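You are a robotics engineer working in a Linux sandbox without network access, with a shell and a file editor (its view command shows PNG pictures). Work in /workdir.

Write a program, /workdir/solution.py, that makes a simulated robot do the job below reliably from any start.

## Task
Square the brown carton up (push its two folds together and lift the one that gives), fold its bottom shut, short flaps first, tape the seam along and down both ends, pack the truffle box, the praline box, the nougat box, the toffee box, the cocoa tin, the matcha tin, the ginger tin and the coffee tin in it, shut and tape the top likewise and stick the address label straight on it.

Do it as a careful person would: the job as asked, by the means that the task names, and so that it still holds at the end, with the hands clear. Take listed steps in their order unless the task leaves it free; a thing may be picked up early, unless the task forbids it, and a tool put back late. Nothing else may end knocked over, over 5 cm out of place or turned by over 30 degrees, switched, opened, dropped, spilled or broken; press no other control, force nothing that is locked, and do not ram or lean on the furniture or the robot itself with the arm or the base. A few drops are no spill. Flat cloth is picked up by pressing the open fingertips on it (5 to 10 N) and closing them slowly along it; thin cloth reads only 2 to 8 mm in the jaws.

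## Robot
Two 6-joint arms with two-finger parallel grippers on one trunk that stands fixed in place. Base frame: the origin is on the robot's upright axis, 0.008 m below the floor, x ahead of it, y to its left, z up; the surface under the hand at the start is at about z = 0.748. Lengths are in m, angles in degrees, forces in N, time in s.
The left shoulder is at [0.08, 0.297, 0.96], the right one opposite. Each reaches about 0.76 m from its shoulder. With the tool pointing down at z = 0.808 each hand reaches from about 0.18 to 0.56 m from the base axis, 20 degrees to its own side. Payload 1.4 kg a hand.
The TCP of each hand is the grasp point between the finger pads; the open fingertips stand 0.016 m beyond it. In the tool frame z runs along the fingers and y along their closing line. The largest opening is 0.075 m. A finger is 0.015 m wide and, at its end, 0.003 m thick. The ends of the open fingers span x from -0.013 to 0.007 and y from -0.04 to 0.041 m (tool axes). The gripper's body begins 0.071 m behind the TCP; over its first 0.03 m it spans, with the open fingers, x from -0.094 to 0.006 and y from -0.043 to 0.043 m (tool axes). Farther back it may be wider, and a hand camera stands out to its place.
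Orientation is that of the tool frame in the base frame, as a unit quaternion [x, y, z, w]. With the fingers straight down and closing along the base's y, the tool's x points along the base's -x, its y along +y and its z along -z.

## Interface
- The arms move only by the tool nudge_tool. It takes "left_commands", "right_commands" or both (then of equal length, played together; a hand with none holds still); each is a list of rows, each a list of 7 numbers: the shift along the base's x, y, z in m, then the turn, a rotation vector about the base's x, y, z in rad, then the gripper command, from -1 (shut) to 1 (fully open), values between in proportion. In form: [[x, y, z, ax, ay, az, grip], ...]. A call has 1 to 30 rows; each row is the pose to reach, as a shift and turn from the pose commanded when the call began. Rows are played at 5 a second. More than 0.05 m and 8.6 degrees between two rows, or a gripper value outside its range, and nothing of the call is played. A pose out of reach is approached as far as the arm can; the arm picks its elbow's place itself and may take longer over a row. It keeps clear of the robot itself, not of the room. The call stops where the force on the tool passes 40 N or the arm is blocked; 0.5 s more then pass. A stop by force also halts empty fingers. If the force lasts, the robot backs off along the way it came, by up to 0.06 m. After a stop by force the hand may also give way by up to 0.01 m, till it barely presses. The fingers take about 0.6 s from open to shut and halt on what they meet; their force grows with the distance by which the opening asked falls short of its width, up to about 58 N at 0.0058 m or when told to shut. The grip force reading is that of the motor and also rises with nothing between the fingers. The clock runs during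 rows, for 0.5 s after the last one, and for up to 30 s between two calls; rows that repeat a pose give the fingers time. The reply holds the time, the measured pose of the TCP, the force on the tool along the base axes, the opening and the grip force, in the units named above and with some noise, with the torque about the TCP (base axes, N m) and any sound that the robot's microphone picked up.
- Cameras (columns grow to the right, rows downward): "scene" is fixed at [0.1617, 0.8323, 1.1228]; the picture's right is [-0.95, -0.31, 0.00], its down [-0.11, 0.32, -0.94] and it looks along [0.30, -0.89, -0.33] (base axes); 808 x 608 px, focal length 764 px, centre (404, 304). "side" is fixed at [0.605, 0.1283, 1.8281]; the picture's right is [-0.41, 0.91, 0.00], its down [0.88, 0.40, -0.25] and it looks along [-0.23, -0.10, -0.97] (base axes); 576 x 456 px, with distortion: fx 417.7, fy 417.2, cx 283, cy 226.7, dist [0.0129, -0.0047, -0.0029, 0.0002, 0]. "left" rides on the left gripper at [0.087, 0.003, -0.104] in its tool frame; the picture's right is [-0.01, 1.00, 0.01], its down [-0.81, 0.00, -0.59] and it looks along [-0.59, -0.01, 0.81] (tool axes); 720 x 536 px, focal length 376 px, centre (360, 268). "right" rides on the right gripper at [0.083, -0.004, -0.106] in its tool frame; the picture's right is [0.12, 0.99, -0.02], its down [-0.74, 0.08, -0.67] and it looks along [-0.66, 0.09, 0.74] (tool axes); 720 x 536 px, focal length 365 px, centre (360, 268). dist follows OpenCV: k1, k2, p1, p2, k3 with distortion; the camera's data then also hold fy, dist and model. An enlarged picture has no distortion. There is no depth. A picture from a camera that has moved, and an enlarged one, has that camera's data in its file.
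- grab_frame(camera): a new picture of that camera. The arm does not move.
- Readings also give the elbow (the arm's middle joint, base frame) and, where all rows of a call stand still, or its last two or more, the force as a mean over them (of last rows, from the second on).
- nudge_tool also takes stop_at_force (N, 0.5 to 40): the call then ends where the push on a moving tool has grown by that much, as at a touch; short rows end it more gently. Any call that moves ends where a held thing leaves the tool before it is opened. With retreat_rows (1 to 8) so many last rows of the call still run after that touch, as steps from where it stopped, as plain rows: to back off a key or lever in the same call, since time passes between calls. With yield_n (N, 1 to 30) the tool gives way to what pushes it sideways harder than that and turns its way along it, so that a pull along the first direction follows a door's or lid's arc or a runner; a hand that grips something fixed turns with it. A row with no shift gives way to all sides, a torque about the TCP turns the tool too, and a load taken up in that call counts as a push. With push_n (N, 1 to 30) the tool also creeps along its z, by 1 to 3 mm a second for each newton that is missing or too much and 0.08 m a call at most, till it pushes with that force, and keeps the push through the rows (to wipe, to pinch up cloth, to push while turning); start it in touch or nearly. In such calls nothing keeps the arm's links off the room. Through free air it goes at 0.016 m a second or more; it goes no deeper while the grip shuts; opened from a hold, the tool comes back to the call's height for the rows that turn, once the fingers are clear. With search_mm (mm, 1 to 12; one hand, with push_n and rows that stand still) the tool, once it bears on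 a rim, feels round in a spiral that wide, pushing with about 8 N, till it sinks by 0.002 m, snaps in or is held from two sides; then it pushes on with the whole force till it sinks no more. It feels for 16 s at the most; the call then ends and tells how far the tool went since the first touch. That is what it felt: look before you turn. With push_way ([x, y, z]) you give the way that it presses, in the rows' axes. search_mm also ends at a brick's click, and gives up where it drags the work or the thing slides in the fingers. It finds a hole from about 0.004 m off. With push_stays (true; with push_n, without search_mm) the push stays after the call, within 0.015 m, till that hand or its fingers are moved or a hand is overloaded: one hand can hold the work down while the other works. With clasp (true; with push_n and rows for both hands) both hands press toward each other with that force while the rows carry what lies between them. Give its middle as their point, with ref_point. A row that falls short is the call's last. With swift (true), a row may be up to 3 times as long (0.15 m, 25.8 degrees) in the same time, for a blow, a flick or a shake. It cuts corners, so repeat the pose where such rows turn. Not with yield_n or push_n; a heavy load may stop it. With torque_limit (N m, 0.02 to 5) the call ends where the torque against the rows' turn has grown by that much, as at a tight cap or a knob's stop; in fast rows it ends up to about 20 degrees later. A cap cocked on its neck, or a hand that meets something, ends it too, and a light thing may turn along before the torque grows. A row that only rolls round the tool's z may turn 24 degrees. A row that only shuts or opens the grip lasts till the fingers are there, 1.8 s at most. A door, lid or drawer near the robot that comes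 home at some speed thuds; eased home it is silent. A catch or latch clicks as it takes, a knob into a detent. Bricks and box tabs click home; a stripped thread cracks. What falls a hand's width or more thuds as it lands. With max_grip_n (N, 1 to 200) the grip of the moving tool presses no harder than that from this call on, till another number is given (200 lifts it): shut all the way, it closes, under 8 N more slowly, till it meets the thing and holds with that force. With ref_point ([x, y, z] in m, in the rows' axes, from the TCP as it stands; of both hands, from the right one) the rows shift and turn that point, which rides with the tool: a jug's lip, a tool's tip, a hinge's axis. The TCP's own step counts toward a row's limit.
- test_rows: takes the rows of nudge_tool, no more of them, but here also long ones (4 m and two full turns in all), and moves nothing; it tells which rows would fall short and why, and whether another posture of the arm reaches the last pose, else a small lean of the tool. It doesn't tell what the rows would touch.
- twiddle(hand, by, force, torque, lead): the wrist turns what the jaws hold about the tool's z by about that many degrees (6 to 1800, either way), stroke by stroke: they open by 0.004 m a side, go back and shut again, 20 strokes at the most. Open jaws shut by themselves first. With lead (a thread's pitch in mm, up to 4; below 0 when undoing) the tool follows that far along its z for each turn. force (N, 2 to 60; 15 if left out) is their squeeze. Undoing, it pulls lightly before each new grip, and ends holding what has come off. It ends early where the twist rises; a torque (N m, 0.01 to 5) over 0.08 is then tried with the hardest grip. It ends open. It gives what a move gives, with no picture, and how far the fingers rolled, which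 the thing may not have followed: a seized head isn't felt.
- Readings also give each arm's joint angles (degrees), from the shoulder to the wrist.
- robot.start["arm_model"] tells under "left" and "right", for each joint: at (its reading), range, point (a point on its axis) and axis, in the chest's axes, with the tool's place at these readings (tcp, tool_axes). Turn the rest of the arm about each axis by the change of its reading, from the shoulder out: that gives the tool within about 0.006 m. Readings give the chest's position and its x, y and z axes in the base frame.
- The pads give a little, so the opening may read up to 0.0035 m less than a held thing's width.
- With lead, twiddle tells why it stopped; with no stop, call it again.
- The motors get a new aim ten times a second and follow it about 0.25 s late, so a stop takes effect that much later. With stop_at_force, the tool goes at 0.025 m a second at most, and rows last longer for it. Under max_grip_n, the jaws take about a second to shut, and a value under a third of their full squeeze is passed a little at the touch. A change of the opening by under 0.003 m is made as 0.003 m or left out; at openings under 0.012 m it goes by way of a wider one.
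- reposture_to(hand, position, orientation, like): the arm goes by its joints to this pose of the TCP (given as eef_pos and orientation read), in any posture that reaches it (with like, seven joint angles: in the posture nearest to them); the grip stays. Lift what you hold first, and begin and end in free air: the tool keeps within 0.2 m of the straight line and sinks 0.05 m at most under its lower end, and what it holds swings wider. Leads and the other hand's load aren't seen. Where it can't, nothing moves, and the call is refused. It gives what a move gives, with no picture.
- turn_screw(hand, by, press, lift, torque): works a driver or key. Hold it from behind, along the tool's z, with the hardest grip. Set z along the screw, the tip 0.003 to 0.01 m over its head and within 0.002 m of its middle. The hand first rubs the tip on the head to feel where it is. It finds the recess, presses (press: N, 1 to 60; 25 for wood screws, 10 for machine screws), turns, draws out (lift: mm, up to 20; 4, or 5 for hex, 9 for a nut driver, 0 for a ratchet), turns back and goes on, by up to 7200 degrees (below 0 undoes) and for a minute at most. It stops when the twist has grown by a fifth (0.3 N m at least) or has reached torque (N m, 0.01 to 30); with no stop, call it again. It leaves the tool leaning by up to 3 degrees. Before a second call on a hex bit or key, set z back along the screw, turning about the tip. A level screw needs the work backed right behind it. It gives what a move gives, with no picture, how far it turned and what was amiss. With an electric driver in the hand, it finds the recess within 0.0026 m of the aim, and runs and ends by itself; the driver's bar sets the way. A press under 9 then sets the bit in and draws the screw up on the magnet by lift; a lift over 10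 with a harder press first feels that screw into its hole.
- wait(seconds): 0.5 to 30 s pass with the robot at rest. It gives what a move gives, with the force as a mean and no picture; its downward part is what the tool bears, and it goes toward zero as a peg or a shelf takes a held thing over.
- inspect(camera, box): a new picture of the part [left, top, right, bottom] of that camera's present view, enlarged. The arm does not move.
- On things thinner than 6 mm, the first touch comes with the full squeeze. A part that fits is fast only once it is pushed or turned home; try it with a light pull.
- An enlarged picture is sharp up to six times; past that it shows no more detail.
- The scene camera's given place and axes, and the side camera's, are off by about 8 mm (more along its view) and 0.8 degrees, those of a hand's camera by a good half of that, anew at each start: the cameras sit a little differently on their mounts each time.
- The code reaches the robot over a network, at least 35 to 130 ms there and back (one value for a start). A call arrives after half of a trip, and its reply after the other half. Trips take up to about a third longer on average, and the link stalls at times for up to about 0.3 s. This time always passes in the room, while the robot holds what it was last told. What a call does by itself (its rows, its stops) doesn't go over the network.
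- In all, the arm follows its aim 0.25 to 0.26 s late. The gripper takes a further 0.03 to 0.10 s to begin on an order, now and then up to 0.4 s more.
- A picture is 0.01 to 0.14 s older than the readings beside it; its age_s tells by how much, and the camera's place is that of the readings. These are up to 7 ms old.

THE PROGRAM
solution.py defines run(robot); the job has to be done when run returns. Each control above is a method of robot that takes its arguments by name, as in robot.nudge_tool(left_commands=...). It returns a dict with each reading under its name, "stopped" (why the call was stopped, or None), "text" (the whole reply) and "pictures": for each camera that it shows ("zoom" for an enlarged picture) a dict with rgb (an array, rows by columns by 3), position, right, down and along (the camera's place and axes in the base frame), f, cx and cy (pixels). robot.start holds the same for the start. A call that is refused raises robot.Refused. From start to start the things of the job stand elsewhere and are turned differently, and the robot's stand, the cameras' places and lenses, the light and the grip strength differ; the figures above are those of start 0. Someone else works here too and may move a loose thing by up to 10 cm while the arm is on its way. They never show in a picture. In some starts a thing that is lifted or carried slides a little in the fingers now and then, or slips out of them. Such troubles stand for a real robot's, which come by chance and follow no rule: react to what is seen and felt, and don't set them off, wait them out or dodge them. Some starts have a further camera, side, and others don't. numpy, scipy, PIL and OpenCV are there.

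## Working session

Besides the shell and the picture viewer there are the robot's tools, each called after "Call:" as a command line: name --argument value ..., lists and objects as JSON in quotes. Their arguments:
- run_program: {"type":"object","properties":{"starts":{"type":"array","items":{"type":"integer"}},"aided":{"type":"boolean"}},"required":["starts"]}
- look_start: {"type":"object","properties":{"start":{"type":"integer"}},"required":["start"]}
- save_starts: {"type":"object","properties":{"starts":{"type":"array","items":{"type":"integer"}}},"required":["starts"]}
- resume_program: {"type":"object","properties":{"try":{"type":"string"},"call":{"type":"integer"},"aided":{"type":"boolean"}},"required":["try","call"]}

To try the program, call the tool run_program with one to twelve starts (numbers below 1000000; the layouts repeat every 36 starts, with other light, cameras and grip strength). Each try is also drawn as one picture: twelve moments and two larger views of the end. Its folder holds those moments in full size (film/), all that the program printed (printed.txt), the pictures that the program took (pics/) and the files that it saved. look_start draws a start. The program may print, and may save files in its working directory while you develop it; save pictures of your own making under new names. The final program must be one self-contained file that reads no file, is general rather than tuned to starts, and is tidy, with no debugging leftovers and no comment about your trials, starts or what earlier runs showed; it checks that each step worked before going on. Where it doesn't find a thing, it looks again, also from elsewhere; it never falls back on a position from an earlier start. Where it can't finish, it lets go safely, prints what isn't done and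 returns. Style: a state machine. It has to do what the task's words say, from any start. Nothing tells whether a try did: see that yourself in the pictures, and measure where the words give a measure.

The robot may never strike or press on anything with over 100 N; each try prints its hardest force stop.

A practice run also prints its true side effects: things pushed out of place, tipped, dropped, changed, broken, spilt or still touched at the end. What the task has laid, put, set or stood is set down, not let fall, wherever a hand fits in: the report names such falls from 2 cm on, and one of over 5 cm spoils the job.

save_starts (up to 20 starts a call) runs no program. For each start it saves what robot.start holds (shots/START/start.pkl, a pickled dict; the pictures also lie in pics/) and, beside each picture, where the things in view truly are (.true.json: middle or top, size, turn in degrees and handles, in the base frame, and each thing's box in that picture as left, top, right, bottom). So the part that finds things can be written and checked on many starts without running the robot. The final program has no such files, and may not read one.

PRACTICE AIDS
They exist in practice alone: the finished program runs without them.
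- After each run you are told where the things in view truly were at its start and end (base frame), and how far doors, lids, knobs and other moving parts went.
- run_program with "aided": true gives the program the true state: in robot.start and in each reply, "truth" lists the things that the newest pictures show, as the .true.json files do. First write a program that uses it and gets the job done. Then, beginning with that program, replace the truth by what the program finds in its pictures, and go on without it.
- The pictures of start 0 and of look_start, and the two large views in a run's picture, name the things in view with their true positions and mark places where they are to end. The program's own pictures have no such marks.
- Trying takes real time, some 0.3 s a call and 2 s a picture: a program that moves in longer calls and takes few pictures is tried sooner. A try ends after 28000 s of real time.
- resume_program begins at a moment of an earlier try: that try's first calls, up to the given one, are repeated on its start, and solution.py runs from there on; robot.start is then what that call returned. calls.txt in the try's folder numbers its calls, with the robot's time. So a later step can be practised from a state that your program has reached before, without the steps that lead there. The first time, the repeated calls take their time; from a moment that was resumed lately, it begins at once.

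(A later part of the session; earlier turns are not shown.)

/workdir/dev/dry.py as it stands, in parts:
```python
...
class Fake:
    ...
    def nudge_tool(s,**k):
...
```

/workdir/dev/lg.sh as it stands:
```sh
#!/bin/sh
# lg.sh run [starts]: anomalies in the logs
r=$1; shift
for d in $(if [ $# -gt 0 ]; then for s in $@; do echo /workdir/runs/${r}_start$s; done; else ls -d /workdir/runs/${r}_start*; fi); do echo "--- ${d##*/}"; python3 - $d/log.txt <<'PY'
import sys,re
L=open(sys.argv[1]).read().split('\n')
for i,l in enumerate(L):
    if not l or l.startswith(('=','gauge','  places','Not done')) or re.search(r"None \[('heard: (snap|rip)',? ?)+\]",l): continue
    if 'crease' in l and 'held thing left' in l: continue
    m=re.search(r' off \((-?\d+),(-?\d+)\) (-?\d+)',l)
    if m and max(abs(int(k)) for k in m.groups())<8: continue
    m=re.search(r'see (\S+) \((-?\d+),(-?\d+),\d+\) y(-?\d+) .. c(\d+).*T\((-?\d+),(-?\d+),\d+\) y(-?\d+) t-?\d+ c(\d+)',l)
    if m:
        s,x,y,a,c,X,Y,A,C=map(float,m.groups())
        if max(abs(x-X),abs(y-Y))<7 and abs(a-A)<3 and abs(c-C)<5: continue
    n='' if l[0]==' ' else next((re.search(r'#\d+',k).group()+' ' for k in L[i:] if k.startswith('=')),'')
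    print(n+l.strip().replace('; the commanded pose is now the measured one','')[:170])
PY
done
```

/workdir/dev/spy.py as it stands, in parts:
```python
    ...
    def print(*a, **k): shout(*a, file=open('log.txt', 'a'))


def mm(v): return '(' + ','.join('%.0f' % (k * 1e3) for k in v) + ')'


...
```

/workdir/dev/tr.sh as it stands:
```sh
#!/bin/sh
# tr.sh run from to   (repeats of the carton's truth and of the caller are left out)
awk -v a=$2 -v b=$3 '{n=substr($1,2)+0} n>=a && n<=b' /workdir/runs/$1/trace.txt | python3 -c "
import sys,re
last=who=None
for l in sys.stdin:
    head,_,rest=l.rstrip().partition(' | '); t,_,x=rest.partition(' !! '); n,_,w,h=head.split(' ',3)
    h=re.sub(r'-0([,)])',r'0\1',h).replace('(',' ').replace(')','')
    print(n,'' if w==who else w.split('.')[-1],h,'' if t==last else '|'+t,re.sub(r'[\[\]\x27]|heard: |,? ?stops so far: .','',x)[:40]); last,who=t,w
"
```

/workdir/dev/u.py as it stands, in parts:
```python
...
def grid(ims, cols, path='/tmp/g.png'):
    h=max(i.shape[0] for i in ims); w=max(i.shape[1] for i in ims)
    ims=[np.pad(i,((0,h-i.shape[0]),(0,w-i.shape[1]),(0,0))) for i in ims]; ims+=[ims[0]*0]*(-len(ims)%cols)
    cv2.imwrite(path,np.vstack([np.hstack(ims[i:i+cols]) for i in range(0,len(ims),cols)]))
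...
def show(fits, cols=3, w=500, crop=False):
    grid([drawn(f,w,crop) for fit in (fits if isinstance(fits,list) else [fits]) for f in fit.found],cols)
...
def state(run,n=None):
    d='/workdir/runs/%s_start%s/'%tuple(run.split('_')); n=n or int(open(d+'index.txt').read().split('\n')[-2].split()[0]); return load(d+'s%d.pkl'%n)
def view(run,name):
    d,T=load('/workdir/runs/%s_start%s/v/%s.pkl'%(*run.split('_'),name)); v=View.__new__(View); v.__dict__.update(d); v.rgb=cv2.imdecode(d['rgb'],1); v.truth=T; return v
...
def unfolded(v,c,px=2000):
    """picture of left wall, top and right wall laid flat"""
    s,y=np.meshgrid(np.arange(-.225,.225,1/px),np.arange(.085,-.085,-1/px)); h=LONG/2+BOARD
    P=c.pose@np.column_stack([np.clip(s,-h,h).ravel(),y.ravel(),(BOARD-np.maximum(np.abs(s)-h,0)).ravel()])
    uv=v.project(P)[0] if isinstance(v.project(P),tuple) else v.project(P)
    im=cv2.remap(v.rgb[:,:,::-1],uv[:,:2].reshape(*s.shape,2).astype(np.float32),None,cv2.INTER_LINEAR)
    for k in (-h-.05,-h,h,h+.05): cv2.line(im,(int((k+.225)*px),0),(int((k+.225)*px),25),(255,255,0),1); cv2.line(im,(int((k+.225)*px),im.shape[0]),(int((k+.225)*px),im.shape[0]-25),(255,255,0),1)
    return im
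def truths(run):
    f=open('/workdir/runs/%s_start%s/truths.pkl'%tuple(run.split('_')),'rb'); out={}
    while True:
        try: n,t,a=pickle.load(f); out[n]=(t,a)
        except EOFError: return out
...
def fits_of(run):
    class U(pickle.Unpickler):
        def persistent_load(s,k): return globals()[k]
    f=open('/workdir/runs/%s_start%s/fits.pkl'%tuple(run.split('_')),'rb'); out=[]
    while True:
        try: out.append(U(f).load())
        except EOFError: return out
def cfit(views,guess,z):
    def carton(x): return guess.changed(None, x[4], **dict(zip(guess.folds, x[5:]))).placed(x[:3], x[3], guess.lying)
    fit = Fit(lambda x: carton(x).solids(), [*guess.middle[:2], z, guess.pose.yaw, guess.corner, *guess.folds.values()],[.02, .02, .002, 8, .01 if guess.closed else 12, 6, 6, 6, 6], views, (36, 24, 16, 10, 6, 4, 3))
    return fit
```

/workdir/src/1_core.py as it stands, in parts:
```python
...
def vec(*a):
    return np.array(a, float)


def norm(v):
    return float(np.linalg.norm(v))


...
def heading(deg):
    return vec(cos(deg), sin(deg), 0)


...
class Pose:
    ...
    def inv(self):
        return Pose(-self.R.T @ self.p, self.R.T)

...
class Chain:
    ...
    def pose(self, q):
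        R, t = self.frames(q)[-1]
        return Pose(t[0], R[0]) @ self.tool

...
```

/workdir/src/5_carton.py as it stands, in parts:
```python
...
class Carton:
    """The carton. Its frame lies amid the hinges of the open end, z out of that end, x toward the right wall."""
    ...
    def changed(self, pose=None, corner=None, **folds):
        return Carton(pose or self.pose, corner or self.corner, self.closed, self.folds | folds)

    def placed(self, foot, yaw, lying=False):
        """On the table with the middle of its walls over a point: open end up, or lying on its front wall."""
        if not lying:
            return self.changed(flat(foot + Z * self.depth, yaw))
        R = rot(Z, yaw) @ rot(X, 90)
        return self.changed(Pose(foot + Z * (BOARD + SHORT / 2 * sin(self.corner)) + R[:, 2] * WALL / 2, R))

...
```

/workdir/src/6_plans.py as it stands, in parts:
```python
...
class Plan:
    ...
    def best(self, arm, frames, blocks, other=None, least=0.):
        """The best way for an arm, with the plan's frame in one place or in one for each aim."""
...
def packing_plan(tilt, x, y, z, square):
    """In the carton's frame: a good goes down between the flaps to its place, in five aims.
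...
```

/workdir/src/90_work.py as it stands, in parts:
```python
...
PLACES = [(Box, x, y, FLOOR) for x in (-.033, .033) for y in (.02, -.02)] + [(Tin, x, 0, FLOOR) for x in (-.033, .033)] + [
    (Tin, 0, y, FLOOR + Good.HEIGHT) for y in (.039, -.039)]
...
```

View /tmp/g.png

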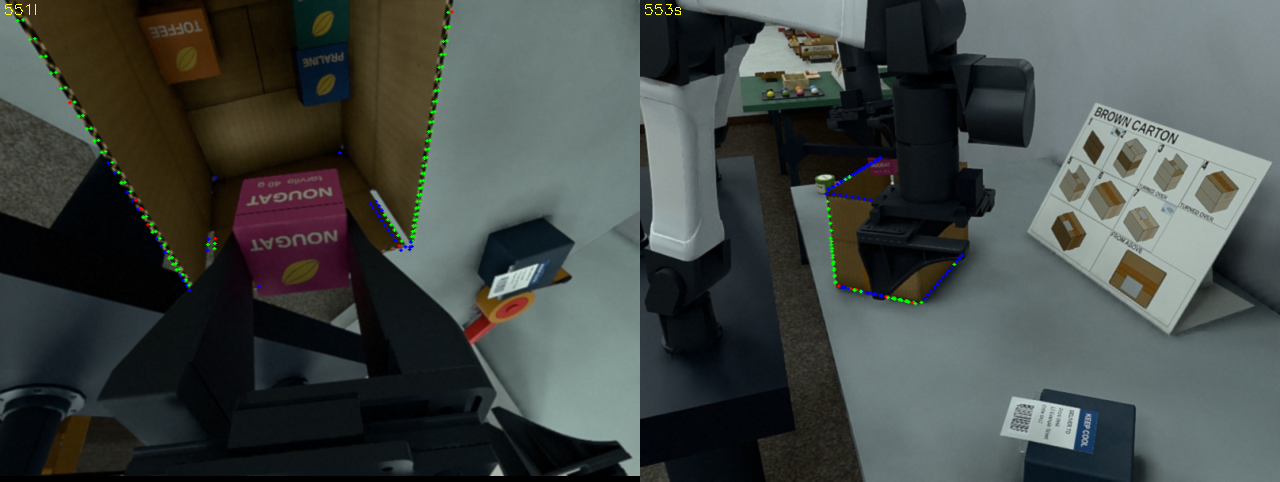

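```bash
cd /workdir/dev; cat ../src/4_things.py; ./q <<'E'
from u import *
j=state('073_7',540); C=Carton(closed=True)
for r in (.32,.35,.38,.41,.44):
  for dy in (0,):
    c=C.placed(vec(.06,.3,j.table.z)+heading(-35)*r,-125+dy); s='%.2f '%r
    for place in PLACES[:2]+PLACES[4:5]+PLACES[6:]:
        s+=' |'
        for t in ((7,9,11,13) if place[1] else (-8,-4)):
            st=packing_plan(t,*place[1:],place[0] is Box).best(j.left,c.pose,[])
            s+=' %.2f'%st.merit
    print(s)
E
```

```text
# ---------------------------------------------------------------- the things on the table

class Table:
    """The table top, with its frame at the near left corner."""
    WIDTH = 1.275

    def __init__(self, views, height):
        dark, w = votes(views, DARK, height), self.WIDTH
        edges = [np.vstack([line((-d, 0), (-d, -w)), line((0, d), (.25, d)), line((0, -w - d), (.25, -w - d))]) for d in (.01, -.01)]
        place, yaw, self.score = seek([(dark, edges[0], 1), (dark, edges[1], -1)], range(-15, 16))
        self.z, self.pose = height, flat(place + Z * height, yaw)

    def inside(self, points):
        """How far points lie within the edges."""
        x, y, _ = np.moveaxis(self.pose.inv() @ points, -1, 0)
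        return np.minimum(x, np.minimum(-y, y + self.WIDTH))

    def blocks(self, sunk=0):
        return [Block(self.pose @ Pose((.4, -self.WIDTH / 2, -.1 - sunk)), (.41, self.WIDTH / 2 + .01, .1))]


class Thing:
    """Something that stands upright, with its frame at its foot."""
    SURE, TURN = .65, 4

    def __init__(self, name):
        self.name, self.pose = name, None

    def find(self, views, height, allowed):
        """Seek it all over the allowed part of the table."""
        place, yaw, score = seek(self.probes(lambda colour, z: votes(views, colour, height + z)), self.YAWS, allowed)
        return score > self.SURE and self.refine(views, flat(place + Z * height, yaw))

    def refine(self, views, guess):
        """Measure it near a guess. Tells whether it is there."""
        fit = Fit(lambda x: self.solids(flat(x[:3], x[3])), [*guess.p, guess.yaw], (.01, .01, .0015, self.TURN), views, step=6)
        there = fit.share > .33 and fit.count > 12
        if there:
            self.pose = flat(fit.x[:3], fit.x[3])
        return there

    def balls(self, pose):
        return np.column_stack([pose @ self.BALLS[:, :3], self.BALLS[:, 3]])


class Good(Thing):
    """A box or tin to be packed."""
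    HEIGHT, WEIGHT, WIDTHS, BALANCE, BALLS = .0365, .4, (.036, .068), vec(0, 0, .018), np.array([(0, 0, .018, .028)])

    def __init__(self, name, colour):
        super().__init__(name)
        self.colour, self.packed = colour, False


class Box(Good):
    YAWS, TURN, SURE = range(0, 90, 10), 15, .5
    OUTLINE = oblong(-.023, .023, -.023, .023)

    def probes(self, votes_at):
        top = votes_at(self.colour, self.HEIGHT - .004)
        return [(votes_at(self.colour, .015), filled(self.OUTLINE * .7), .7), (top, border(self.OUTLINE * .8), .5),
                (top, border(self.OUTLINE * 1.35), -.5), (top, disc(0, 0, .05), -.3)]

    def solids(self, pose):
        return [Solid(pose, self.OUTLINE, 0, .036, self.colour)]

    def blocks(self):
        return [Block(self.pose + Z * .018, (.023, .023, .018))]


class Tin(Good):
    YAWS, TURN = (0,), .01

    def probes(self, votes_at):
        lid, body = votes_at(CREAM, self.HEIGHT), votes_at(self.colour, self.HEIGHT - .007)
        return [(lid, filled(disc(0, 0, .012)), .6), (lid, disc(0, 0, .028), -.4), (body, disc(0, 0, .021), .7),
                (votes_at(self.colour, .012), disc(0, 0, .01), .3), (body, disc(0, 0, .045), -.7)]

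    def solids(self, pose):
        return [Solid(pose, disc(0, 0, .0233), 0, .037, self.colour), Solid(pose, disc(0, 0, .018, 16), .037, .0372, CREAM)]

    def blocks(self):
        return [Block(flat(self.pose.p + Z * .0185, yaw), (.0215, .0125, .0185)) for yaw in (0, 60, 120)]


def all_goods():
    return [Box('truffle box', Colour((148, 188), (.33, 2))), Box('praline box', Colour((200, 235), (.4, 2))),
            Box('nougat box', Colour((315, 357), (.3, .8))), Box('toffee box', Colour((16, 37), (.6, 2))),
            Tin('cocoa tin', RED), Tin('matcha tin', Colour((62, 105), (.38, 2))),
            Tin('ginger tin', Colour((32, 54), (.55, 2))), Tin('coffee tin', Colour(light=(-1, .36)))]


class Gun(Thing):
    """The tape gun, lying on its side: x runs from the handle to the nose."""
    YAWS, WIDTHS = range(-180, 180, 5), (.012, .03)
    ROLLER, ROLLER_RADIUS, BALANCE, WEIGHT = vec(.1422, -.052, .03), .0115, vec(.015, 0, .029), 4.4
    HANDLE, ROLL, HUB = oblong(-.153, -.024, -.0272, -.0078), disc(.036, .0095, .0537, 28), disc(.036, .0095, .0373, 24)
    BALLS = np.array([(*p, .029, .028) for p in disc(.038, .009, .028, 8)]
                     + [(.1422, -.052, z, .0115) for z in (.012, .029, .044)]
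                     + [(x, y, z, r) for x, y, r in ((.122, -.036, .012), (.1, -.04, .014)) for z in (.014, .041)]
                     + [(x, -.0175, .027, .014) for x in np.linspace(-.141, -.03, 6)])

    def probes(self, votes_at):
        red, amber, handle = votes_at(RED, .052), votes_at(AMBER, .045), votes_at(RED, .03)
        return [(red, filled(disc(.036, .0095, .03)), .5), (amber, disc(.036, .0095, .047), .5),
                (handle, line((-.145, -.0175), (-.03, -.0175)), .7)]

    def solids(self, pose):
        return [Solid(pose, self.ROLL, .003, .052, AMBER), Solid(pose, self.HUB, .052, .0525, RED),
                Solid(pose, self.HANDLE, .0125, .043, RED), Solid(pose, oblong(.08, .154, -.064, -.02), 0, .056)]

    def blocks(self):
        return [Block(self.pose @ flat((.036, .0095, .027), yaw), (.05, .029, .027)) for yaw in (0, 60, 120)] + [
            Block(self.pose @ Pose((.118, -.04, .027)), (.036, .024, .027)),
            Block(self.pose @ Pose((-.085, -.0175, .022)), (.069, .011, .022))]


class Feeder(Thing):
    """The label feeder. Its frame lies under the middle of the label, x away from the label's free end."""
    YAWS, HEIGHT = range(-180, 180, 5), .075

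    def probes(self, votes_at):
        white, navy = votes_at(WHITE, self.HEIGHT), votes_at(NAVY, self.HEIGHT - .005)
        rim = [line((0, .047), (.075, .047)), line((.075, .047), (.075, -.047)), line((.075, -.047), (0, -.047))]
        return [(white, filled(oblong(-.045, .025, -.028, .028)), .6), (white, border(oblong(-.06, .04, -.042, .042)), -.4),
                (navy, np.vstack(rim), .6)]

    def solids(self, pose):
        return Label('').solids(pose + Z * self.HEIGHT) + [Solid(pose, oblong(-.025, .092, -.06, .06), 0, self.HEIGHT - .002, DARK)]

    def blocks(self):
        return [Block(self.pose @ Pose((.033, 0, .037)), (.059, .06, .037))]


class Label(Thing):
    """The address label. Its balls are the room that it takes as it hangs from the jaws."""
    WEIGHT, WIDTHS, BALANCE, TURN = 0, (-1, .005), vec(0, 0, 0), 8
    BALLS = np.array([(x, y, z, .014) for x, z in ((0, -.005), (.035, -.02)) for y in (-.02, .02)])

    def solids(self, pose):
        return [Solid(pose, oblong(-.05, .031, -.0325, .0325), 0, .0003, WHITE)]


class Card(Thing):
    """The instruction card that leans behind the work, with its frame in the middle of its lower edge."""
    YAWS, SURE = range(-40, 41, 2), .5

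    def probes(self, votes_at):
        cream = votes_at(CREAM, 0)
        ends = [line((.01, side * .235), (.01, side * .26)) for side in (1, -1)]
        return [(cream, filled(oblong(.01, .04, -.21, .21)), 1), (cream, line((-.012, -.22), (-.012, .22)), -.5),
                (cream, np.vstack(ends), -.3)]

    def solids(self, pose):
        return [Solid(pose @ Pose(R=rot(Y, -60)), oblong(0, .3, -.21, .21), 0, .001, CREAM)]

    def blocks(self):
        return [Block(self.pose @ Pose(R=rot(Y, -60)) @ Pose((.15, 0, -.08)), (.155, .215, .082))]
0.32  | 0.23 0.27 0.28 0.29 | 0.26 0.25 0.24 0.23 | 0.40 0.55 0.50 0.37 | 0.43 0.39 | 0.37 0.38
0.35  | 0.22 0.26 0.28 0.28 | 0.26 0.25 0.24 0.23 | 0.40 0.53 0.50 0.37 | 0.43 0.39 | 0.37 0.35
0.38  | 0.22 0.25 0.27 0.27 | 0.26 0.25 0.24 0.23 | 0.38 0.53 0.48 0.37 | 0.40 0.37 | 0.37 0.35
0.41  | 0.20 0.24 0.26 0.26 | 0.25 0.24 0.23 0.22 | 0.38 0.53 0.48 0.35 | 0.40 0.37 | 0.37 0.35
0.44  | 0.20 0.23 0.25 0.26 | 0.25 0.24 0.23 0.22 | 0.38 0.53 0.48 0.35 | 0.40 0.37 | 0.37 0.35
```

```bash
cd /workdir; dev/lg.sh 073 0 2 4; cd dev; ./q <<'E'
from u import *
fs=[]
for run,pick in (('073_2',lambda F:[f for f in F if int(f[0][0][:-1])>626][0]),('073_4',lambda F:[f for f in F if 150<int(f[0][0][:-1])<157][0])):
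    names,guess,z,G,T,_=pick(fits_of(run))
    V=[view(run,n) for n in names]
    fit=cfit(V,guess,z); print(names,mm(guess.middle),mm(fit.x[:3]),fit.x[3:].round(),fit.share); fs.append(fit)
show(fs,3,430)
E
```

```text
--- 073_start0
#89 square: the folds did not give
#129 stand: the coffee tin was not where it had been
#195 see 0.61 (423,-113,131) y-46 UP c78 f1/1/-4/-0 | T(423,-112,131) y-45 t90 c72 f0/-0/-5/0
#581 CONF 0.66 (381,28,54) y-131 UP c90 f-1/3/4/-6 | T(384,26,52) y-131 t90 c88 f-1/1/-0/-3
#593 pack: the carton has shifted
#689 see 0.47 (439,-84,53) y-53 UP c90 f1/1/-1/-2 | T(407,-77,52) y-53 t90 c88 f-1/1/-2/-3
#710 see 0.48 (468,-93,52) y-45 UP c90 f68/2/-2/-3 | T(456,-91,52) y-45 t90 c88 f70/1/-2/-3
--- 073_start2
not found truffle box
#121 see 0.54 (441,-110,132) y-45 UP c79 f2/2/-1/-1 | T(442,-109,131) y-45 t90 c67 f0/-0/-0/0
#274 tape gun off (-11,-0) -1
#363 truffle box off (9,-4) -1
pack: the carton is not to be made out
Stopped in the state pack: the carton is not to be made out
--- 073_start4
!! 82 lift.back_off stopped in row 6 (right hand): the held thing left the tool ['stopped in row 6 (right hand): the held thing left the tool; the commanded pose is now t
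#89 prepare: the tape gun slipped from the jaws
#130 square: the folds did not give
#161 CONF 0.18 (313,72,75) y-83 LY c64 f-0/-3/1/-2 | T(306,68,76) y-82 t0 c64 f0/1/0/0
#168 stand: the carton has shifted
#189 CONF 0.22 (301,89,80) y-84 LY c74 f0/-3/1/-2 | T(303,86,81) y-83 t0 c74 f0/1/0/0
#196 stand: the carton has shifted
#201 CONF 0.21 (303,91,80) y-84 LY c76 f1/-3/1/-2 | T(303,89,81) y-83 t0 c75 f0/1/0/0
#208 stand: the carton has shifted
['630l', '631r', '632s'] (436,77,789) (434,76,734) [-123.   90.   -2.    1.   -1.    0.] 0.3660916705994418
['153l', '154r', '155s'] (310,30,827) (305,67,746) [-83.  64.  -0.  -2.   1.  -2.] 0.49182344571767983
```

View /tmp/g.png

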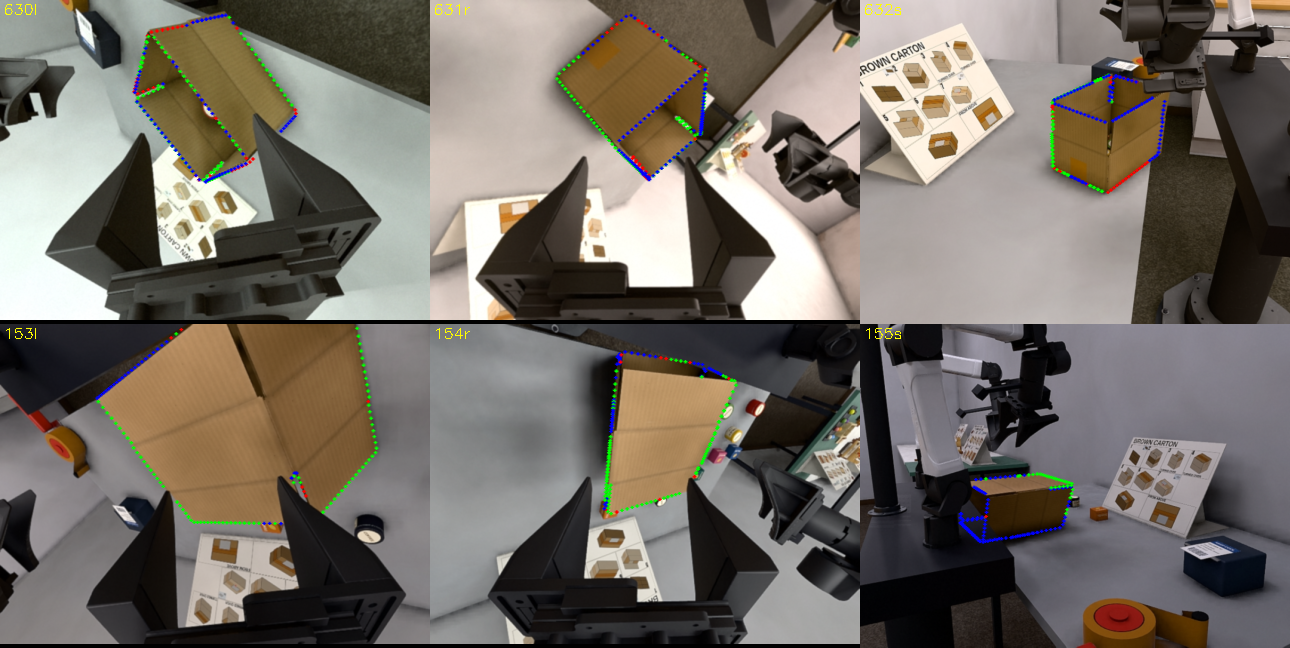

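```bash
cd /workdir; dev/tr.sh 073_start4 80 84 | cut -c1-120; dev/tr.sh 073_start4 118 192 | grep -v settle | cut -c1-128 | sed 's/ F [-0-9,]*//g'
```

```text
#80 settle r 463,-357,13 e 1,0,1 F 1,0,-1 w45 |T(313,13,7) y-83 t0 c2 f-0/0/0/0 
#81 jaws r 463,-356,13 e 1,0,2 F 1,0,0 w22  
#82 back_off r 474,-358,82 e 0,0,0 F -1,0,-1 w0  stopped in row 6 (right hand): the held 
#83 recover l 394,514,61 e 1,0,-1 F -1,-1,1 w75 r 474,-358,82 e 0,0,0 F 0,1,0 w20  
#84  l 392,512,199 e -2,-2,-5 F -4,-4,-4 w75  
#119 open_up l 308,209,0 e -1,5,1 w0 r 351,-183,-1 e -1,-10,-1 w0 |T(313,12,7) y-83 t0 c2 f-0/0/0/0 
#120  l 309,209,0 e 1,0,1 w0 r 351,-181,0 e -1,-2,0 w0 |T(313,13,7) y-83 t0 c2 f-0/0/0/0 
#121  l 309,207,1 e 1,-3,2 w0 r 350,-177,14 e -2,0,-3 w0 |T(313,13,14) y-83 t2 c2 f-0/0/0/0 
#122  l 308,216,-2 e 0,4,-1 w0 r 345,-160,99 e -2,-25,-2 w0 |T(310,27,56) y-83 t15 c2 f-0/0/0/0 
#123  l 305,224,16 e -1,-1,-2 w0 r 351,-193,17 e -3,2,-3 w0 |T(314,14,7) y-83 t0 c2 f-0/0/0/0 
#124 recover l 305,221,14 e 0,-1,-3 w20 r 351,-191,17 e 0,0,0 w20  
#125  l 304,229,214 e -1,-1,-8 w20 |T(314,14,7) y-83 t0 c2 f0/0/0/0 
#126  r 352,-194,219 e 1,0,-3 w20  
#127 travel l 327,105,199 e -2,0,-4 w75 r 325,-105,191 e 1,-1,3 w75  
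#131  l 329,105,199 e -2,-1,-5 w75 r 324,-105,189 e -1,-2,1 w75  
#135 travel l 305,223,18 e -1,-1,-4 w33 r 359,-189,26 e 2,2,3 w0  
#137  r 355,-193,21 e -2,-2,-2 w0  
#141 open_up l 307,231,-2 e 0,4,2 w1 r 355,-196,-3 e -2,-2,1 w0  
#142  l 307,229,-1 e 0,2,0 w1 r 354,-195,-2 e -3,-2,-2 w0  
#144 open_up l 309,212,-2 e 0,7,-1 w0 r 357,-179,1 e 2,-8,1 w0 |T(314,14,7) y-82 t0 c2 f0/0/0/0 
#145  l 309,212,-2 e 1,1,0 w0 r 356,-178,2 e 1,0,2 w0  
#146  l 310,209,-1 e 2,-2,0 w0 r 354,-172,18 e -1,4,1 w0 |T(313,16,14) y-83 t0 c7 f0/0/0/0 
#147  l 309,213,-1 e 1,0,0 w0 r 352,-139,104 e 3,-6,3 w0 |T(312,36,58) y-83 t0 c42 f0/0/0/0 
#149  l 308,215,45 e 0,-2,-3 w0 r 335,37,109 e 3,17,18 w0 |T(313,38,70) y-82 t13 c128 f0/0/0/0 
#150  r 350,-112,142 e 2,12,5 w0 |T(309,49,92) y-83 t12 c64 f0/0/0/0 
#151 back_off l 302,239,63 e -2,-3,-1 w1 r 347,-123,186 e -1,1,-1 w0 |T(308,51,80) y-82 t0 c64 f0/1/0/0 
#152 travel l 273,141,258 e -1,0,-6 w75 r 253,-135,294 e 3,-1,-1 w75 |T(306,68,76) y-82 t0 c64 f0/1/0/0 
#156 travel l 274,240,21 e 0,-2,-6 w0 r 320,-40,27 e 2,0,1 w0  
#158  l 275,242,28 e 1,1,1 w0  
#162 recover l 275,242,24 e 0,0,-3 w20 r 318,-39,25 e 0,0,0 w20  
#163  l 276,249,214 e -1,-1,-7 w20  
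#164  r 319,-58,216 e -1,-1,-4 w20 |T(303,86,81) y-83 t0 c74 f0/1/0/0 
#165 travel l 269,171,258 e 0,1,-5 w75 r 288,-124,270 e 1,1,-3 w75  
#169 travel l 410,423,72 e -2,-3,-2 w63  
#172 grasp l 415,431,19 e 3,3,1 w63  
#174 jaws l 411,428,16 e -2,0,-3 w45  
#175 back_off l 409,428,66 e -3,-1,-7 w45  
#176 travel l 322,528,68 e 2,-2,-2 w45  
#178  l 318,530,67 e -2,0,-2 w45  
#179 lower l 321,531,29 e 1,1,2 w45  
#181 lower l 318,529,17 e -2,-1,-2 w45  
#182 release l 317,530,17 e -3,0,-3 w63  
#183 put_down l 317,527,64 e -3,-3,-6 w63  
#184 travel l 273,248,23 e -1,1,-5 w0 r 319,-35,27 e 1,-1,1 w0  
#186  l 273,247,29 e -1,0,1 w0  
#190 recover l 272,247,27 e -1,0,-3 w20 r 317,-34,25 e -1,0,0 w20  
#191  l 275,259,192 e -1,-2,-6 w20  
#192  r 321,-52,217 e 1,0,-3 w20 |T(303,89,81) y-83 t0 c75 f0/1/0/0 
```

```bash
cd /workdir; cat > solution.py <<'E'
import numpy as np
def run(robot):
    def show(tag,r):
        print(tag,r.get('time'),r.get('left_eef_pos'),r.get('right_eef_pos'),[l for l in r['text'].split('\n') if not l.startswith(('left_','right_','chest','time'))])
    r=robot.start; show('start',r)
    show('test',robot.test_rows(right_commands=[[0,0,0,0,0,0,1],[1.0,0,0,0,0,0,1]]))
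    r=robot.nudge_tool(right_commands=[[0,-.04*i,0,0,0,0,1] for i in range(1,7)],left_commands=[[.01*i,0,-.03*i,0,0,0,-1] for i in range(1,7)]); show('a',r)
    r=robot.nudge_tool(right_commands=[[0,-.01*i,0,0,0,0,1] for i in range(1,21)],left_commands=[[0,0,-.005*i,0,0,0,-1] for i in range(1,21)],stop_at_force=10); show('b',r)
    r=robot.wait(seconds=1); show('w',r)
    r=robot.nudge_tool(right_commands=[[0,0,0,0,0,0,1]]*3); show('c',r)
    for k in range(2):
        r=robot.reposture_to(hand='right',position=[.3,-.3,.96],orientation=[0,1,0,0]); show('rep',r)
        r=robot.nudge_tool(right_commands=[[0,0,0,0,0,0,1]]*3); show('c',r)
    try:
        r=robot.reposture_to(hand='left',position=list(map(float,r['left_eef_pos'])),orientation=list(map(float,r['left_orientation']))); show('repl',r)
    except robot.Refused as e: print(e)
    print([k for k in r])
E
```

```text
(no output)
```

Call:
run_program --starts '[0]' --aided true

```text
start 0: the program ran to its end; ended at 13 s after 10 calls; force stops 0; side effects: none; picture: runs/074_start0/film.png
truly, at the start (base frame, m): brown carton middle [0.387, 0.045, 0.749], turned -89.0 degrees; truffle box middle [0.423, 0.257, 0.766], turned -152.0 degrees; brown carton inside top [0.343, 0.044, 0.831], turned -89.0 degrees; praline box middle [0.328, 0.382, 0.766], turned 79.0 degrees; nougat box middle [0.602, 0.26, 0.766], turned 83.0 degrees; toffee box middle [0.51, 0.197, 0.766], turned -107.0 degrees; cocoa tin middle [0.322, 0.272, 0.766], turned 84.0 degrees; matcha tin middle [0.476, 0.336, 0.766], turned -6.0 degrees; ginger tin middle [0.392, 0.38, 0.766], turned 173.0 degrees; coffee tin middle [0.311, 0.206, 0.766], turned 79.0 degrees; address label middle [0.366, -0.559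, 0.823], turned -68.0 degrees; brown carton back bottom flap middle [0.3, -0.117, 0.759], turned to 0.0 degrees (shut 90.0, open 0.0); brown carton front bottom flap middle [0.296, 0.043, 0.749], turned to 0.0 degrees (shut 90.0, open 0.0); brown carton left bottom flap middle [0.299, 0.078, 0.756], turned to 0.0 degrees (shut 90.0, open 0.0); brown carton back wall middle [0.391, -0.115, 0.759], turned to 178.0 degrees (shut 90.0, open 0.0); brown carton left wall middle [0.387, 0.08, 0.756], turned to 2.0 degrees (shut 90.0, open 0.0)
truly, at the end (base frame, m): brown carton middle [0.387, 0.045, 0.749], turned -89.0 degrees; truffle box middle [0.423, 0.256, 0.766], turned -152.0 degrees; brown carton inside top [0.343, 0.044, 0.831], turned -89.0 degrees; praline box middle [0.328, 0.382, 0.766], turned 79.0 degrees; nougat box middle [0.602, 0.26, 0.766], turned 83.0 degrees; toffee box middle [0.51, 0.197, 0.766], turned -107.0 degrees; cocoa tin middle [0.322, 0.272, 0.766], turned 84.0 degrees; matcha tin middle [0.476, 0.336, 0.766], turned -6.0 degrees; ginger tin middle [0.392, 0.38, 0.766], turned 173.0 degrees; coffee tin middle [0.311, 0.206, 0.766], turned 79.0 degrees; address label middle [0.366, -0.559, 0.823], turned -68.0 degrees; brown carton left wall middle [0.387, 0.08, 0.756], turned to 2.0 degrees (shut 90.0, open 0.0); brown carton left bottom flap middle [0.299, 0.078, 0.756], turned to 0.0 degrees (shut 90.0, open 0.0); brown carton left top flap middle [0.474, 0.082, 0.756], turned to 0.0 degrees (shut 90.0, open 0.0); red tape gun middle [0.37, -0.36, 0.777], turned -11.0 degrees; brown carton front bottom flap middle [0.296, 0.043, 0.749], turned to 0.0 degrees (shut 90.0, open 0.0)
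truly, parts that move: brown carton back bottom flap turns from 90 (shut) to 0 (open) degrees: 0 at the start, 0 to 0 on the way, 0 at the end; brown carton front bottom flap turns from 90 (shut) to 0 (open) degrees: 0 at the start, 0 to 0 on the way, 0 at the end; brown carton left bottom flap turns from 90 (shut) to 0 (open) degrees: 0 at the start, 0 to 0 on the way, 0 at the end; brown carton back wall turns from 90 (shut) to 0 (open) degrees: 178 at the start, 178 to 178 on the way, 178 at the end; brown carton left wall turns from 90 (shut) to 0 (open) degrees: 2 at the start, 2 to 2 on the way, 2 at the end; brown carton left top flap turns from 90 (shut) to 0 (open) degrees: 0 at the start, 0 to 0 on the way, 0 at the end; brown carton front top flap turns from 90 (shut) to 0 (open) degrees: 0 at the start, 0 to 0 on the way, 0 at the end
start 0.0 [0.3028, 0.251, 0.9623] [0.2707, -0.0276, 0.9634] []
test None None None ['right hand would fall short: row 2 (row 2: joint 4 at its end (1 is at the shoulder); short by 0.897 m and 0.0 degrees; no clear posture reaches the last pose from here)']
a 1.9 [0.3612, 0.2516, 0.7864] [0.271, -0.2693, 0.9642] ["left joints allow a turn about the tool's z of: [130.0, -110.0]", "right joints allow a turn about the tool's z of: [120.0, -130.0]"]
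b 5.2 [0.3616, 0.2502, 0.7654] [0.27, -0.3269, 0.9635] ["left joints allow a turn about the tool's z of: [130.0, -110.0]", "right joints allow a turn about the tool's z of: [130.0, -120.0]", "stopped in row 7 (left hand): the force on the tool changed by as much as was asked; the commanded pose now lies on the row's line, as far along as the tool got"]
w 6.8 [0.3617, 0.2501, 0.7654] [0.2701, -0.3264, 0.9632] []
c 8.1 [0.3617, 0.2501, 0.7654] [0.2701, -0.3264, 0.9632] ["right joints allow a turn about the tool's z of: [130.0, -120.0]"]
rep 8.9 [0.3618, 0.2505, 0.7654] [0.2981, -0.3019, 0.9599] []
c 10.1 [0.3617, 0.2501, 0.7654] [0.2985, -0.3008, 0.9598] ["right joints allow a turn about the tool's z of: [120.0, -120.0]"]
rep 10.9 [0.3617, 0.2501, 0.7654] [0.2985, -0.3008, 0.9598] []
c 12.1 [0.3617, 0.2501, 0.7654] [0.2985, -0.3008, 0.9598] ["right joints allow a turn about the tool's z of: [120.0, -120.0]"]
repl 12.9 [0.3616, 0.2499, 0.7654] [0.2985, -0.3008, 0.9598] []
['stopped', 'text', 'time', 'left_eef_pos', 'left_orientation', 'left_ft_force', 'left_torque', 'left_gripper_width', 'left_gripper_force', 'left_joint angles', 'left_elbow', 'right_eef_pos', 'right_orientation', 'right_ft_force', 'right_torque', 'right_gripper_width', 'right_gripper_force', 'right_joint angles', 'right_elbow', 'chest position', 'chest axes', 'truth', 'pictures']
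```

```bash
cd /workdir/dev; cat >> u.py <<'E'
def jumps(run):
    job=state(run); T=truths(run); last={}
    W={int(l.split()[0][1:]):l.split()[2] for l in open('/workdir/runs/%s_start%s/trace.txt'%tuple(run.split('_')))}
    for n in sorted(T):
        t,a=T[n]
        for k,v in t.items():
            if not k.endswith(('box','tin','gun','label')) or v['n']!=n: continue
            c=job.G@vec(*v['centre']); H=[arm.chain.pose(x[0]) for arm,x in zip(job.arms,a)]; i=int(norm(H[1].p-c)<norm(H[0].p-c)); d=norm(H[i].p-c)
            up=v['foot_top_z'][0]+job.G.p[2]-job.table.z>.02; rel=H[i].inv()@c
            if k in last:
                n0,c0,d0,up0,rel0=last[k]
                if not up and not up0 and norm(c-c0)>.012: print(run,n0,n,W.get(n),k,'moved',mm(c-c0),'hand at %.0f->%.0f'%(d0*1e3,d*1e3))
                if up and up0 and max(d,d0)<(.09 if 'gun' in k else .025) and norm(rel-rel0)>.005 and 'label' not in k: print(run,n0,n,W.get(n),k,'slid',mm(rel-rel0))
            last[k]=(n,c,d,up,rel)
E
./q <<'E'
from u import *
for s in (0,2,4,7,10,15): jumps('073_%d'%s)
E
```

```text
073_0 47 49 turn_gun.nudge_gun red tape gun moved (21,-5,0) hand at 81->34
073_0 116 118 search.travel coffee tin moved (45,22,0) hand at 71->276
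073_0 161 162 put_down.travel toffee box slid (3,6,-4)
073_0 393 394 cut_tape.float_roller red tape gun slid (5,-3,1)
073_0 494 495 pack.stow truffle box moved (23,-21,0) hand at 35->59
073_0 503 504 stow.travel praline box slid (-3,4,1)
073_0 517 518 pack.stow praline box moved (-24,18,0) hand at 38->63
073_0 542 543 pack.stow nougat box moved (27,-19,-1) hand at 35->61
073_0 552 553 stow.travel toffee box slid (-5,1,3)
073_0 567 568 pack.stow toffee box moved (-22,20,0) hand at 39->63
073_0 618 619 stow.travel ginger tin slid (-6,-1,3)
073_0 637 638 stow.travel coffee tin slid (-5,-2,-1)
073_0 657 658 stow.travel matcha tin slid (-2,-5,1)
073_0 666 667 stow.release matcha tin slid (-1,-2,7)
073_0 681 682 stand.carry_toward truffle box moved (29,-40,0) hand at 169->169
073_0 681 682 stand.carry_toward praline box moved (20,-180,0) hand at 168->166
073_0 681 682 stand.carry_toward nougat box moved (95,-42,0) hand at 203->202
073_0 681 682 stand.carry_toward toffee box moved (84,-176,0) hand at 199->196
073_0 681 682 stand.carry_toward cocoa tin moved (22,-113,0) hand at 158->157
073_0 681 682 stand.carry_toward ginger tin moved (88,-117,0) hand at 193->192
073_0 705 706 fold.bend truffle box moved (18,5,0) hand at 130->209
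073_0 705 706 fold.bend praline box moved (28,-7,1) hand at 86->195
073_0 705 706 fold.bend nougat box moved (25,10,0) hand at 106->199
073_0 705 706 fold.bend toffee box moved (33,3,0) hand at 43->185
073_0 705 706 fold.bend cocoa tin moved (24,-4,0) hand at 96->193
073_0 705 706 fold.bend ginger tin moved (31,6,0) hand at 57->183
073_0 717 718 set_right.slide truffle box moved (-12,5,0) hand at 132->136
073_0 717 718 set_right.slide praline box moved (-18,14,0) hand at 126->124
073_0 717 718 set_right.slide nougat box moved (-16,1,0) hand at 133->133
073_0 717 718 set_right.slide toffee box moved (-22,10,0) hand at 131->131
073_0 717 718 set_right.slide cocoa tin moved (-15,9,0) hand at 116->118
073_0 717 718 set_right.slide ginger tin moved (-19,6,0) hand at 120->120
073_0 824 825 fold.bend truffle box moved (8,-14,0) hand at 97->182
073_0 824 825 fold.bend praline box moved (8,-13,0) hand at 128->199
073_0 824 825 fold.bend nougat box moved (8,-14,0) hand at 109->186
073_0 824 825 fold.bend toffee box moved (7,-13,0) hand at 131->200
073_0 824 825 fold.bend cocoa tin moved (9,-13,0) hand at 100->182
073_0 824 825 fold.bend ginger tin moved (8,-13,0) hand at 110->186
073_0 886 887 cut_tape.press_roller red tape gun moved (13,-12,6) hand at 45->46
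073_0 887 888 cut_tape.press_roller red tape gun moved (6,-10,13) hand at 46->45
073_0 889 890 cut_tape.float_roller red tape gun moved (-14,20,-13) hand at 44->50
073_2 58 59 put_down.travel praline box slid (4,-6,1)
073_2 71 72 None red tape gun slid (-5,-2,3)
073_2 277 278 None red tape gun slid (-7,-8,-3)
073_2 313 314 cut_tape.float_roller red tape gun slid (5,-3,-0)
073_2 323 324 put_down.travel red tape gun slid (6,4,3)
073_2 367 368 put_down.travel truffle box slid (0,-7,-5)
073_2 382 383 gather.shift_good coffee tin moved (-50,4,1) hand at 19->19
073_2 470 471 pack.stow praline box moved (26,-19,-1) hand at 33->59
073_2 493 494 pack.stow truffle box moved (-25,14,0) hand at 41->66
073_2 504 505 stow.travel toffee box slid (-8,-6,2)
073_2 520 521 pack.stow toffee box moved (27,-15,0) hand at 36->60
073_2 530 531 None nougat box slid (-2,-12,-1)
073_2 544 545 pack.stow nougat box moved (-23,17,0) hand at 42->66
073_2 553 554 stow.travel ginger tin slid (-5,4,1)
073_2 570 571 stow.travel matcha tin slid (-8,-5,2)
073_2 589 590 None cocoa tin slid (5,-11,-3)
073_2 590 591 stow.travel cocoa tin slid (-5,1,2)
073_2 599 600 stow.release cocoa tin slid (-1,3,7)
073_2 612 613 None coffee tin slid (2,-11,-1)
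073_4 50 51 put_down.travel nougat box slid (5,-5,1)
073_4 66 67 put_down.travel praline box slid (4,-3,-1)
073_4 81 82 lift.back_off red tape gun moved (0,-14,0) hand at 67->84
073_7 119 120 see_carton.travel nougat box moved (3,13,0) hand at 91->307
073_7 293 294 None red tape gun slid (4,2,-6)
073_7 334 337 None red tape gun slid (3,-7,-1)
073_7 337 338 put_down.travel red tape gun slid (-5,1,4)
073_7 462 463 pack.stow truffle box moved (24,-22,-1) hand at 34->59
073_7 485 486 pack.stow toffee box moved (-24,18,0) hand at 38->63
073_7 497 501 stow.lower truffle box moved (-14,-20,0) hand at 226->71
073_7 497 501 stow.lower toffee box moved (-13,-18,0) hand at 233->94
073_7 501 502 lower.settle praline box moved (11,10,-12) hand at 20->20
073_7 510 511 pack.stow praline box moved (24,-21,0) hand at 35->60
073_7 548 549 stow.travel nougat box slid (-3,-5,2)
073_7 550 554 stow.lower truffle box moved (-22,-8,-1) hand at 231->83
073_7 550 554 stow.lower praline box moved (-18,-12,1) hand at 225->71
073_7 550 554 stow.lower toffee box moved (-22,-12,0) hand at 226->64
073_7 609 610 put_down.release matcha tin moved (-21,-1,-8) hand at 13->25
073_7 643 644 put_down.release matcha tin moved (-24,-2,-9) hand at 11->27
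073_10 63 64 put_down.travel ginger tin slid (-13,-9,3)
073_10 77 78 put_down.travel red tape gun slid (-0,5,5)
073_10 329 330 None red tape gun slid (4,6,-7)
073_10 341 344 None red tape gun slid (-3,-5,3)
073_15 51 52 put_down.travel nougat box slid (8,-6,1)
073_15 65 66 put_down.travel red tape gun slid (-3,-1,5)
073_15 269 270 None red tape gun slid (-2,1,-6)
```

```bash
cd /workdir/dev; ./q <<'E'
from u import *
job=state('073_15',262); T=truths('073_15'); print(np.degrees(job.right.chain.limits).round().T)
for n in range(305,312):
    q,w,f,c,b=T[n][1][1]; g=T[n][0]['red tape gun']; print(n,np.degrees(q).round(1),np.degrees(c-q).round(1),np.degrees(b).round(1),mm(job.right.chain.pose(q).inv()@(job.G@vec(*g['centre']))))
E
./tr.sh 073_start0 884 891 | cut -c1-150; ./tr.sh 073_start2 308 315 | cut -c1-70
```

```text
[[-148.  -88.    2.  -88.    2. -118.]
 [ 173.  118.  175.   88.  178.  118.]]
305 [ 76.2  10.6 134.7 -43.4 140.  -42.9] [-1.8 -0.2  0.7  1.3  6.9 -8. ] [ 0.  -2.   5.  -7.5  0.   0. ] (48,-13,6)
306 [ 72.4   4.6 135.2 -37.3 135.1 -36.5] [-1.8 -1.2  0.2  1.3  5.2 -6.3] [ 0.1 -1.8  5.  -8.   0.1  0. ] (49,-12,5)
307 [ 69.1  -0.6 135.2 -33.  131.1 -33.4] [-2.3 -0.8  0.3  1.6  5.4 -5.6] [ 0.3 -1.8  5.  -8.6  0.3  0.1] (49,-11,5)
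308 [ 68.7  -1.  135.4 -33.2 130.8 -33. ] [-2.8 -0.8  0.2  1.5  7.4 -7.3] [  0.7  -1.7   5.  -10.7   0.6   0.3] (49,-11,5)
309 [ 73.2   1.6 132.9 -33.6 132.7 -27.4] [ 0.1 -0.6 -1.6 -3.3  1.2 -2. ] [  1.   -1.5   5.  -12.9   1.    0.4] (52,-14,5)
310 [ 72.6  -1.2 132.6 -34.4 132.4 -27.4] [-0.2 -1.3 -1.3 -3.5  0.6 -2.4] [  0.1  -5.    5.  -14.    0.1  -0. ] (51,-13,4)
311 [ 72.3  -1.2 132.5 -34.4 132.5 -27.5] [-0.2 -1.4 -1.2 -3.5  0.3 -2.5] [ -0.2  -5.    5.  -14.   -0.2  -0.1] (51,-13,5)
#884 press_roller r 367,14,62 e 1,-2,1 F -4,4,-3 w22 l 461,-12,97 e -8,6,-10 F 1,-2,17 w0 |T(446,-86,52) y-52 t90 c88 f89/91/90/90  rip
#885  r 367,14,46 e 1,-2,1 F -4,4,-3 w22 l 461,-12,97 e -8,6,-10 F 2,-2,17 w0   snap, rip
#886  r 367,14,32 e 1,-2,1 F -4,4,-2 w22 l 461,-12,97 e -8,6,-10 F 1,-1,17 w0   rip
#887 press_roller r 369,17,27 e 3,1,-4 F -2,6,-5 w22 l 462,-13,98 e -7,5,-9 F 0,1,17 w0  
#888  r 370,15,34 e 3,-1,3 F -5,5,-2 w22 l 461,-13,97 e -8,5,-10 F 2,-2,17 w0  
#889  r 369,12,36 e 2,-4,5 F -6,8,-3 w22 l 461,-12,96 e -8,6,-10 F 1,-1,16 w0   snap
#890 float_roller r 348,44,22 e 0,5,-9 F -1,-2,-5 w22 l 462,-13,98 e -7,5,-8 F -2,1,16 w0  
#891  r 348,39,29 e 0,0,-2 F 0,2,-4 w22  
#308 press_roller r 352,-48,141 e -1,2,1 F -4,5,-3 w22 l 455,-69,179 e
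#309  r 351,-48,124 e -1,2,0 F -5,4,-4 w22 l 455,-69,179 e -4,4,-6 F 1
#310  r 351,-48,111 e -2,2,1 F -5,4,-2 w22 l 455,-69,179 e -4,4,-7 F 0
#311 press_roller r 353,-46,109 e 1,3,-1 F -3,6,-4 w22 l 455,-69,179 e
#312  r 355,-50,117 e 3,0,7 F -5,5,-2 w22 l 457,-69,179 e -1,5,-7 F 2,
#313  r 358,-55,117 e 5,-5,8 F -7,7,-2 w22 l 458,-69,178 e 0,4,-7 F 1,
#314 float_roller r 329,-28,97 e -3,0,-13 F 1,-2,-4 w22 l 458,-70,179 
#315  r 330,-30,106 e -2,-2,-4 F 0,0,-5 w22  
```

```bash
cd /workdir/dev; ./tr.sh 073_start0 860 884 | cut -c1-170 | sed -E 's/ w22//; s/ l [-0-9,]+ e [-0-9,]+ F [-0-9,]+ w[0-9]+//; s/ t90 c88//'; ./q <<'E'
from u import *
ims=[]
for run,a in (('073_0',894),('073_0',398),('073_2',318),('073_7',336)):
    names,guess,z,G,T,_=[f for f in fits_of(run) if int(f[0][0][:-1])>a+4][0]
    V=[view(run,n) for n in names]; fit=cfit(V,guess,z); c=guess.changed(None,fit.x[4]).placed(fit.x[:3],fit.x[3])
    ims+=[unfolded(v,c,950) for v in V]; print(names)
grid(ims,3)
E
```

```text
#860 press_roller r 522,-185,58 e -4,4,-3 F 4,-3,-6 |T(450,-89,52) y-52 f89/91/90/90  snap, rip
#861  r 523,-185,77 e -3,4,-1 F 4,-4,-6   rip
#862  r 523,-185,94 e -3,4,-1 F 3,-4,-6   rip
#863 float_roller r 509,-171,125 e -1,-2,3 F 2,0,-4  
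#864  r 512,-168,125 e 2,1,3 F 2,0,-3  
#865  r 510,-169,120 e 0,0,-2 F 1,1,-4  
#866 press_roller r 508,-170,114 e -2,-1,-4 F 2,0,3   rip
#867  r 486,-137,115 e 3,-3,-3 F 2,-2,2   rip
#868 back_off  
#869 travel |T(446,-86,52) y-52 f89/91/90/90 
#870 settle  
#871   
#872 dab  
#873 press_roller r 445,-89,115 e -1,-2,-3 F 1,1,3   rip, rip
#874  r 412,-51,115 e -4,-3,-3 F 0,-2,0   rip, rip
#875  r 393,-27,114 e -4,-3,-4 F 0,-4,0   rip
#876  r 383,-9,114 e -2,-1,-4 F 0,-7,1   rip
#877 float_roller r 363,24,114 e 0,4,-1 F -1,-2,-3  
#878  r 363,23,113 e 0,3,-2 F 0,2,-4  
#879  r 363,19,114 e -1,0,-1 F 0,2,-5  
#880  r 363,18,99 e 0,-2,6 F -1,1,-1  
#881  r 363,20,92 e 0,0,-1 F 0,2,-3  
#882 press_roller r 364,11,92 e -2,-5,-1 F -4,4,-3   rip
#883  r 366,13,79 e 0,-3,2 F -4,4,-3   rip
#884  r 367,14,62 e 1,-2,1 F -4,4,-3   rip
['910l', '911r', '912s']
['429l', '430r', '431s']
['405l', '406r', '407s']
['391l', '392r', '393s']
```

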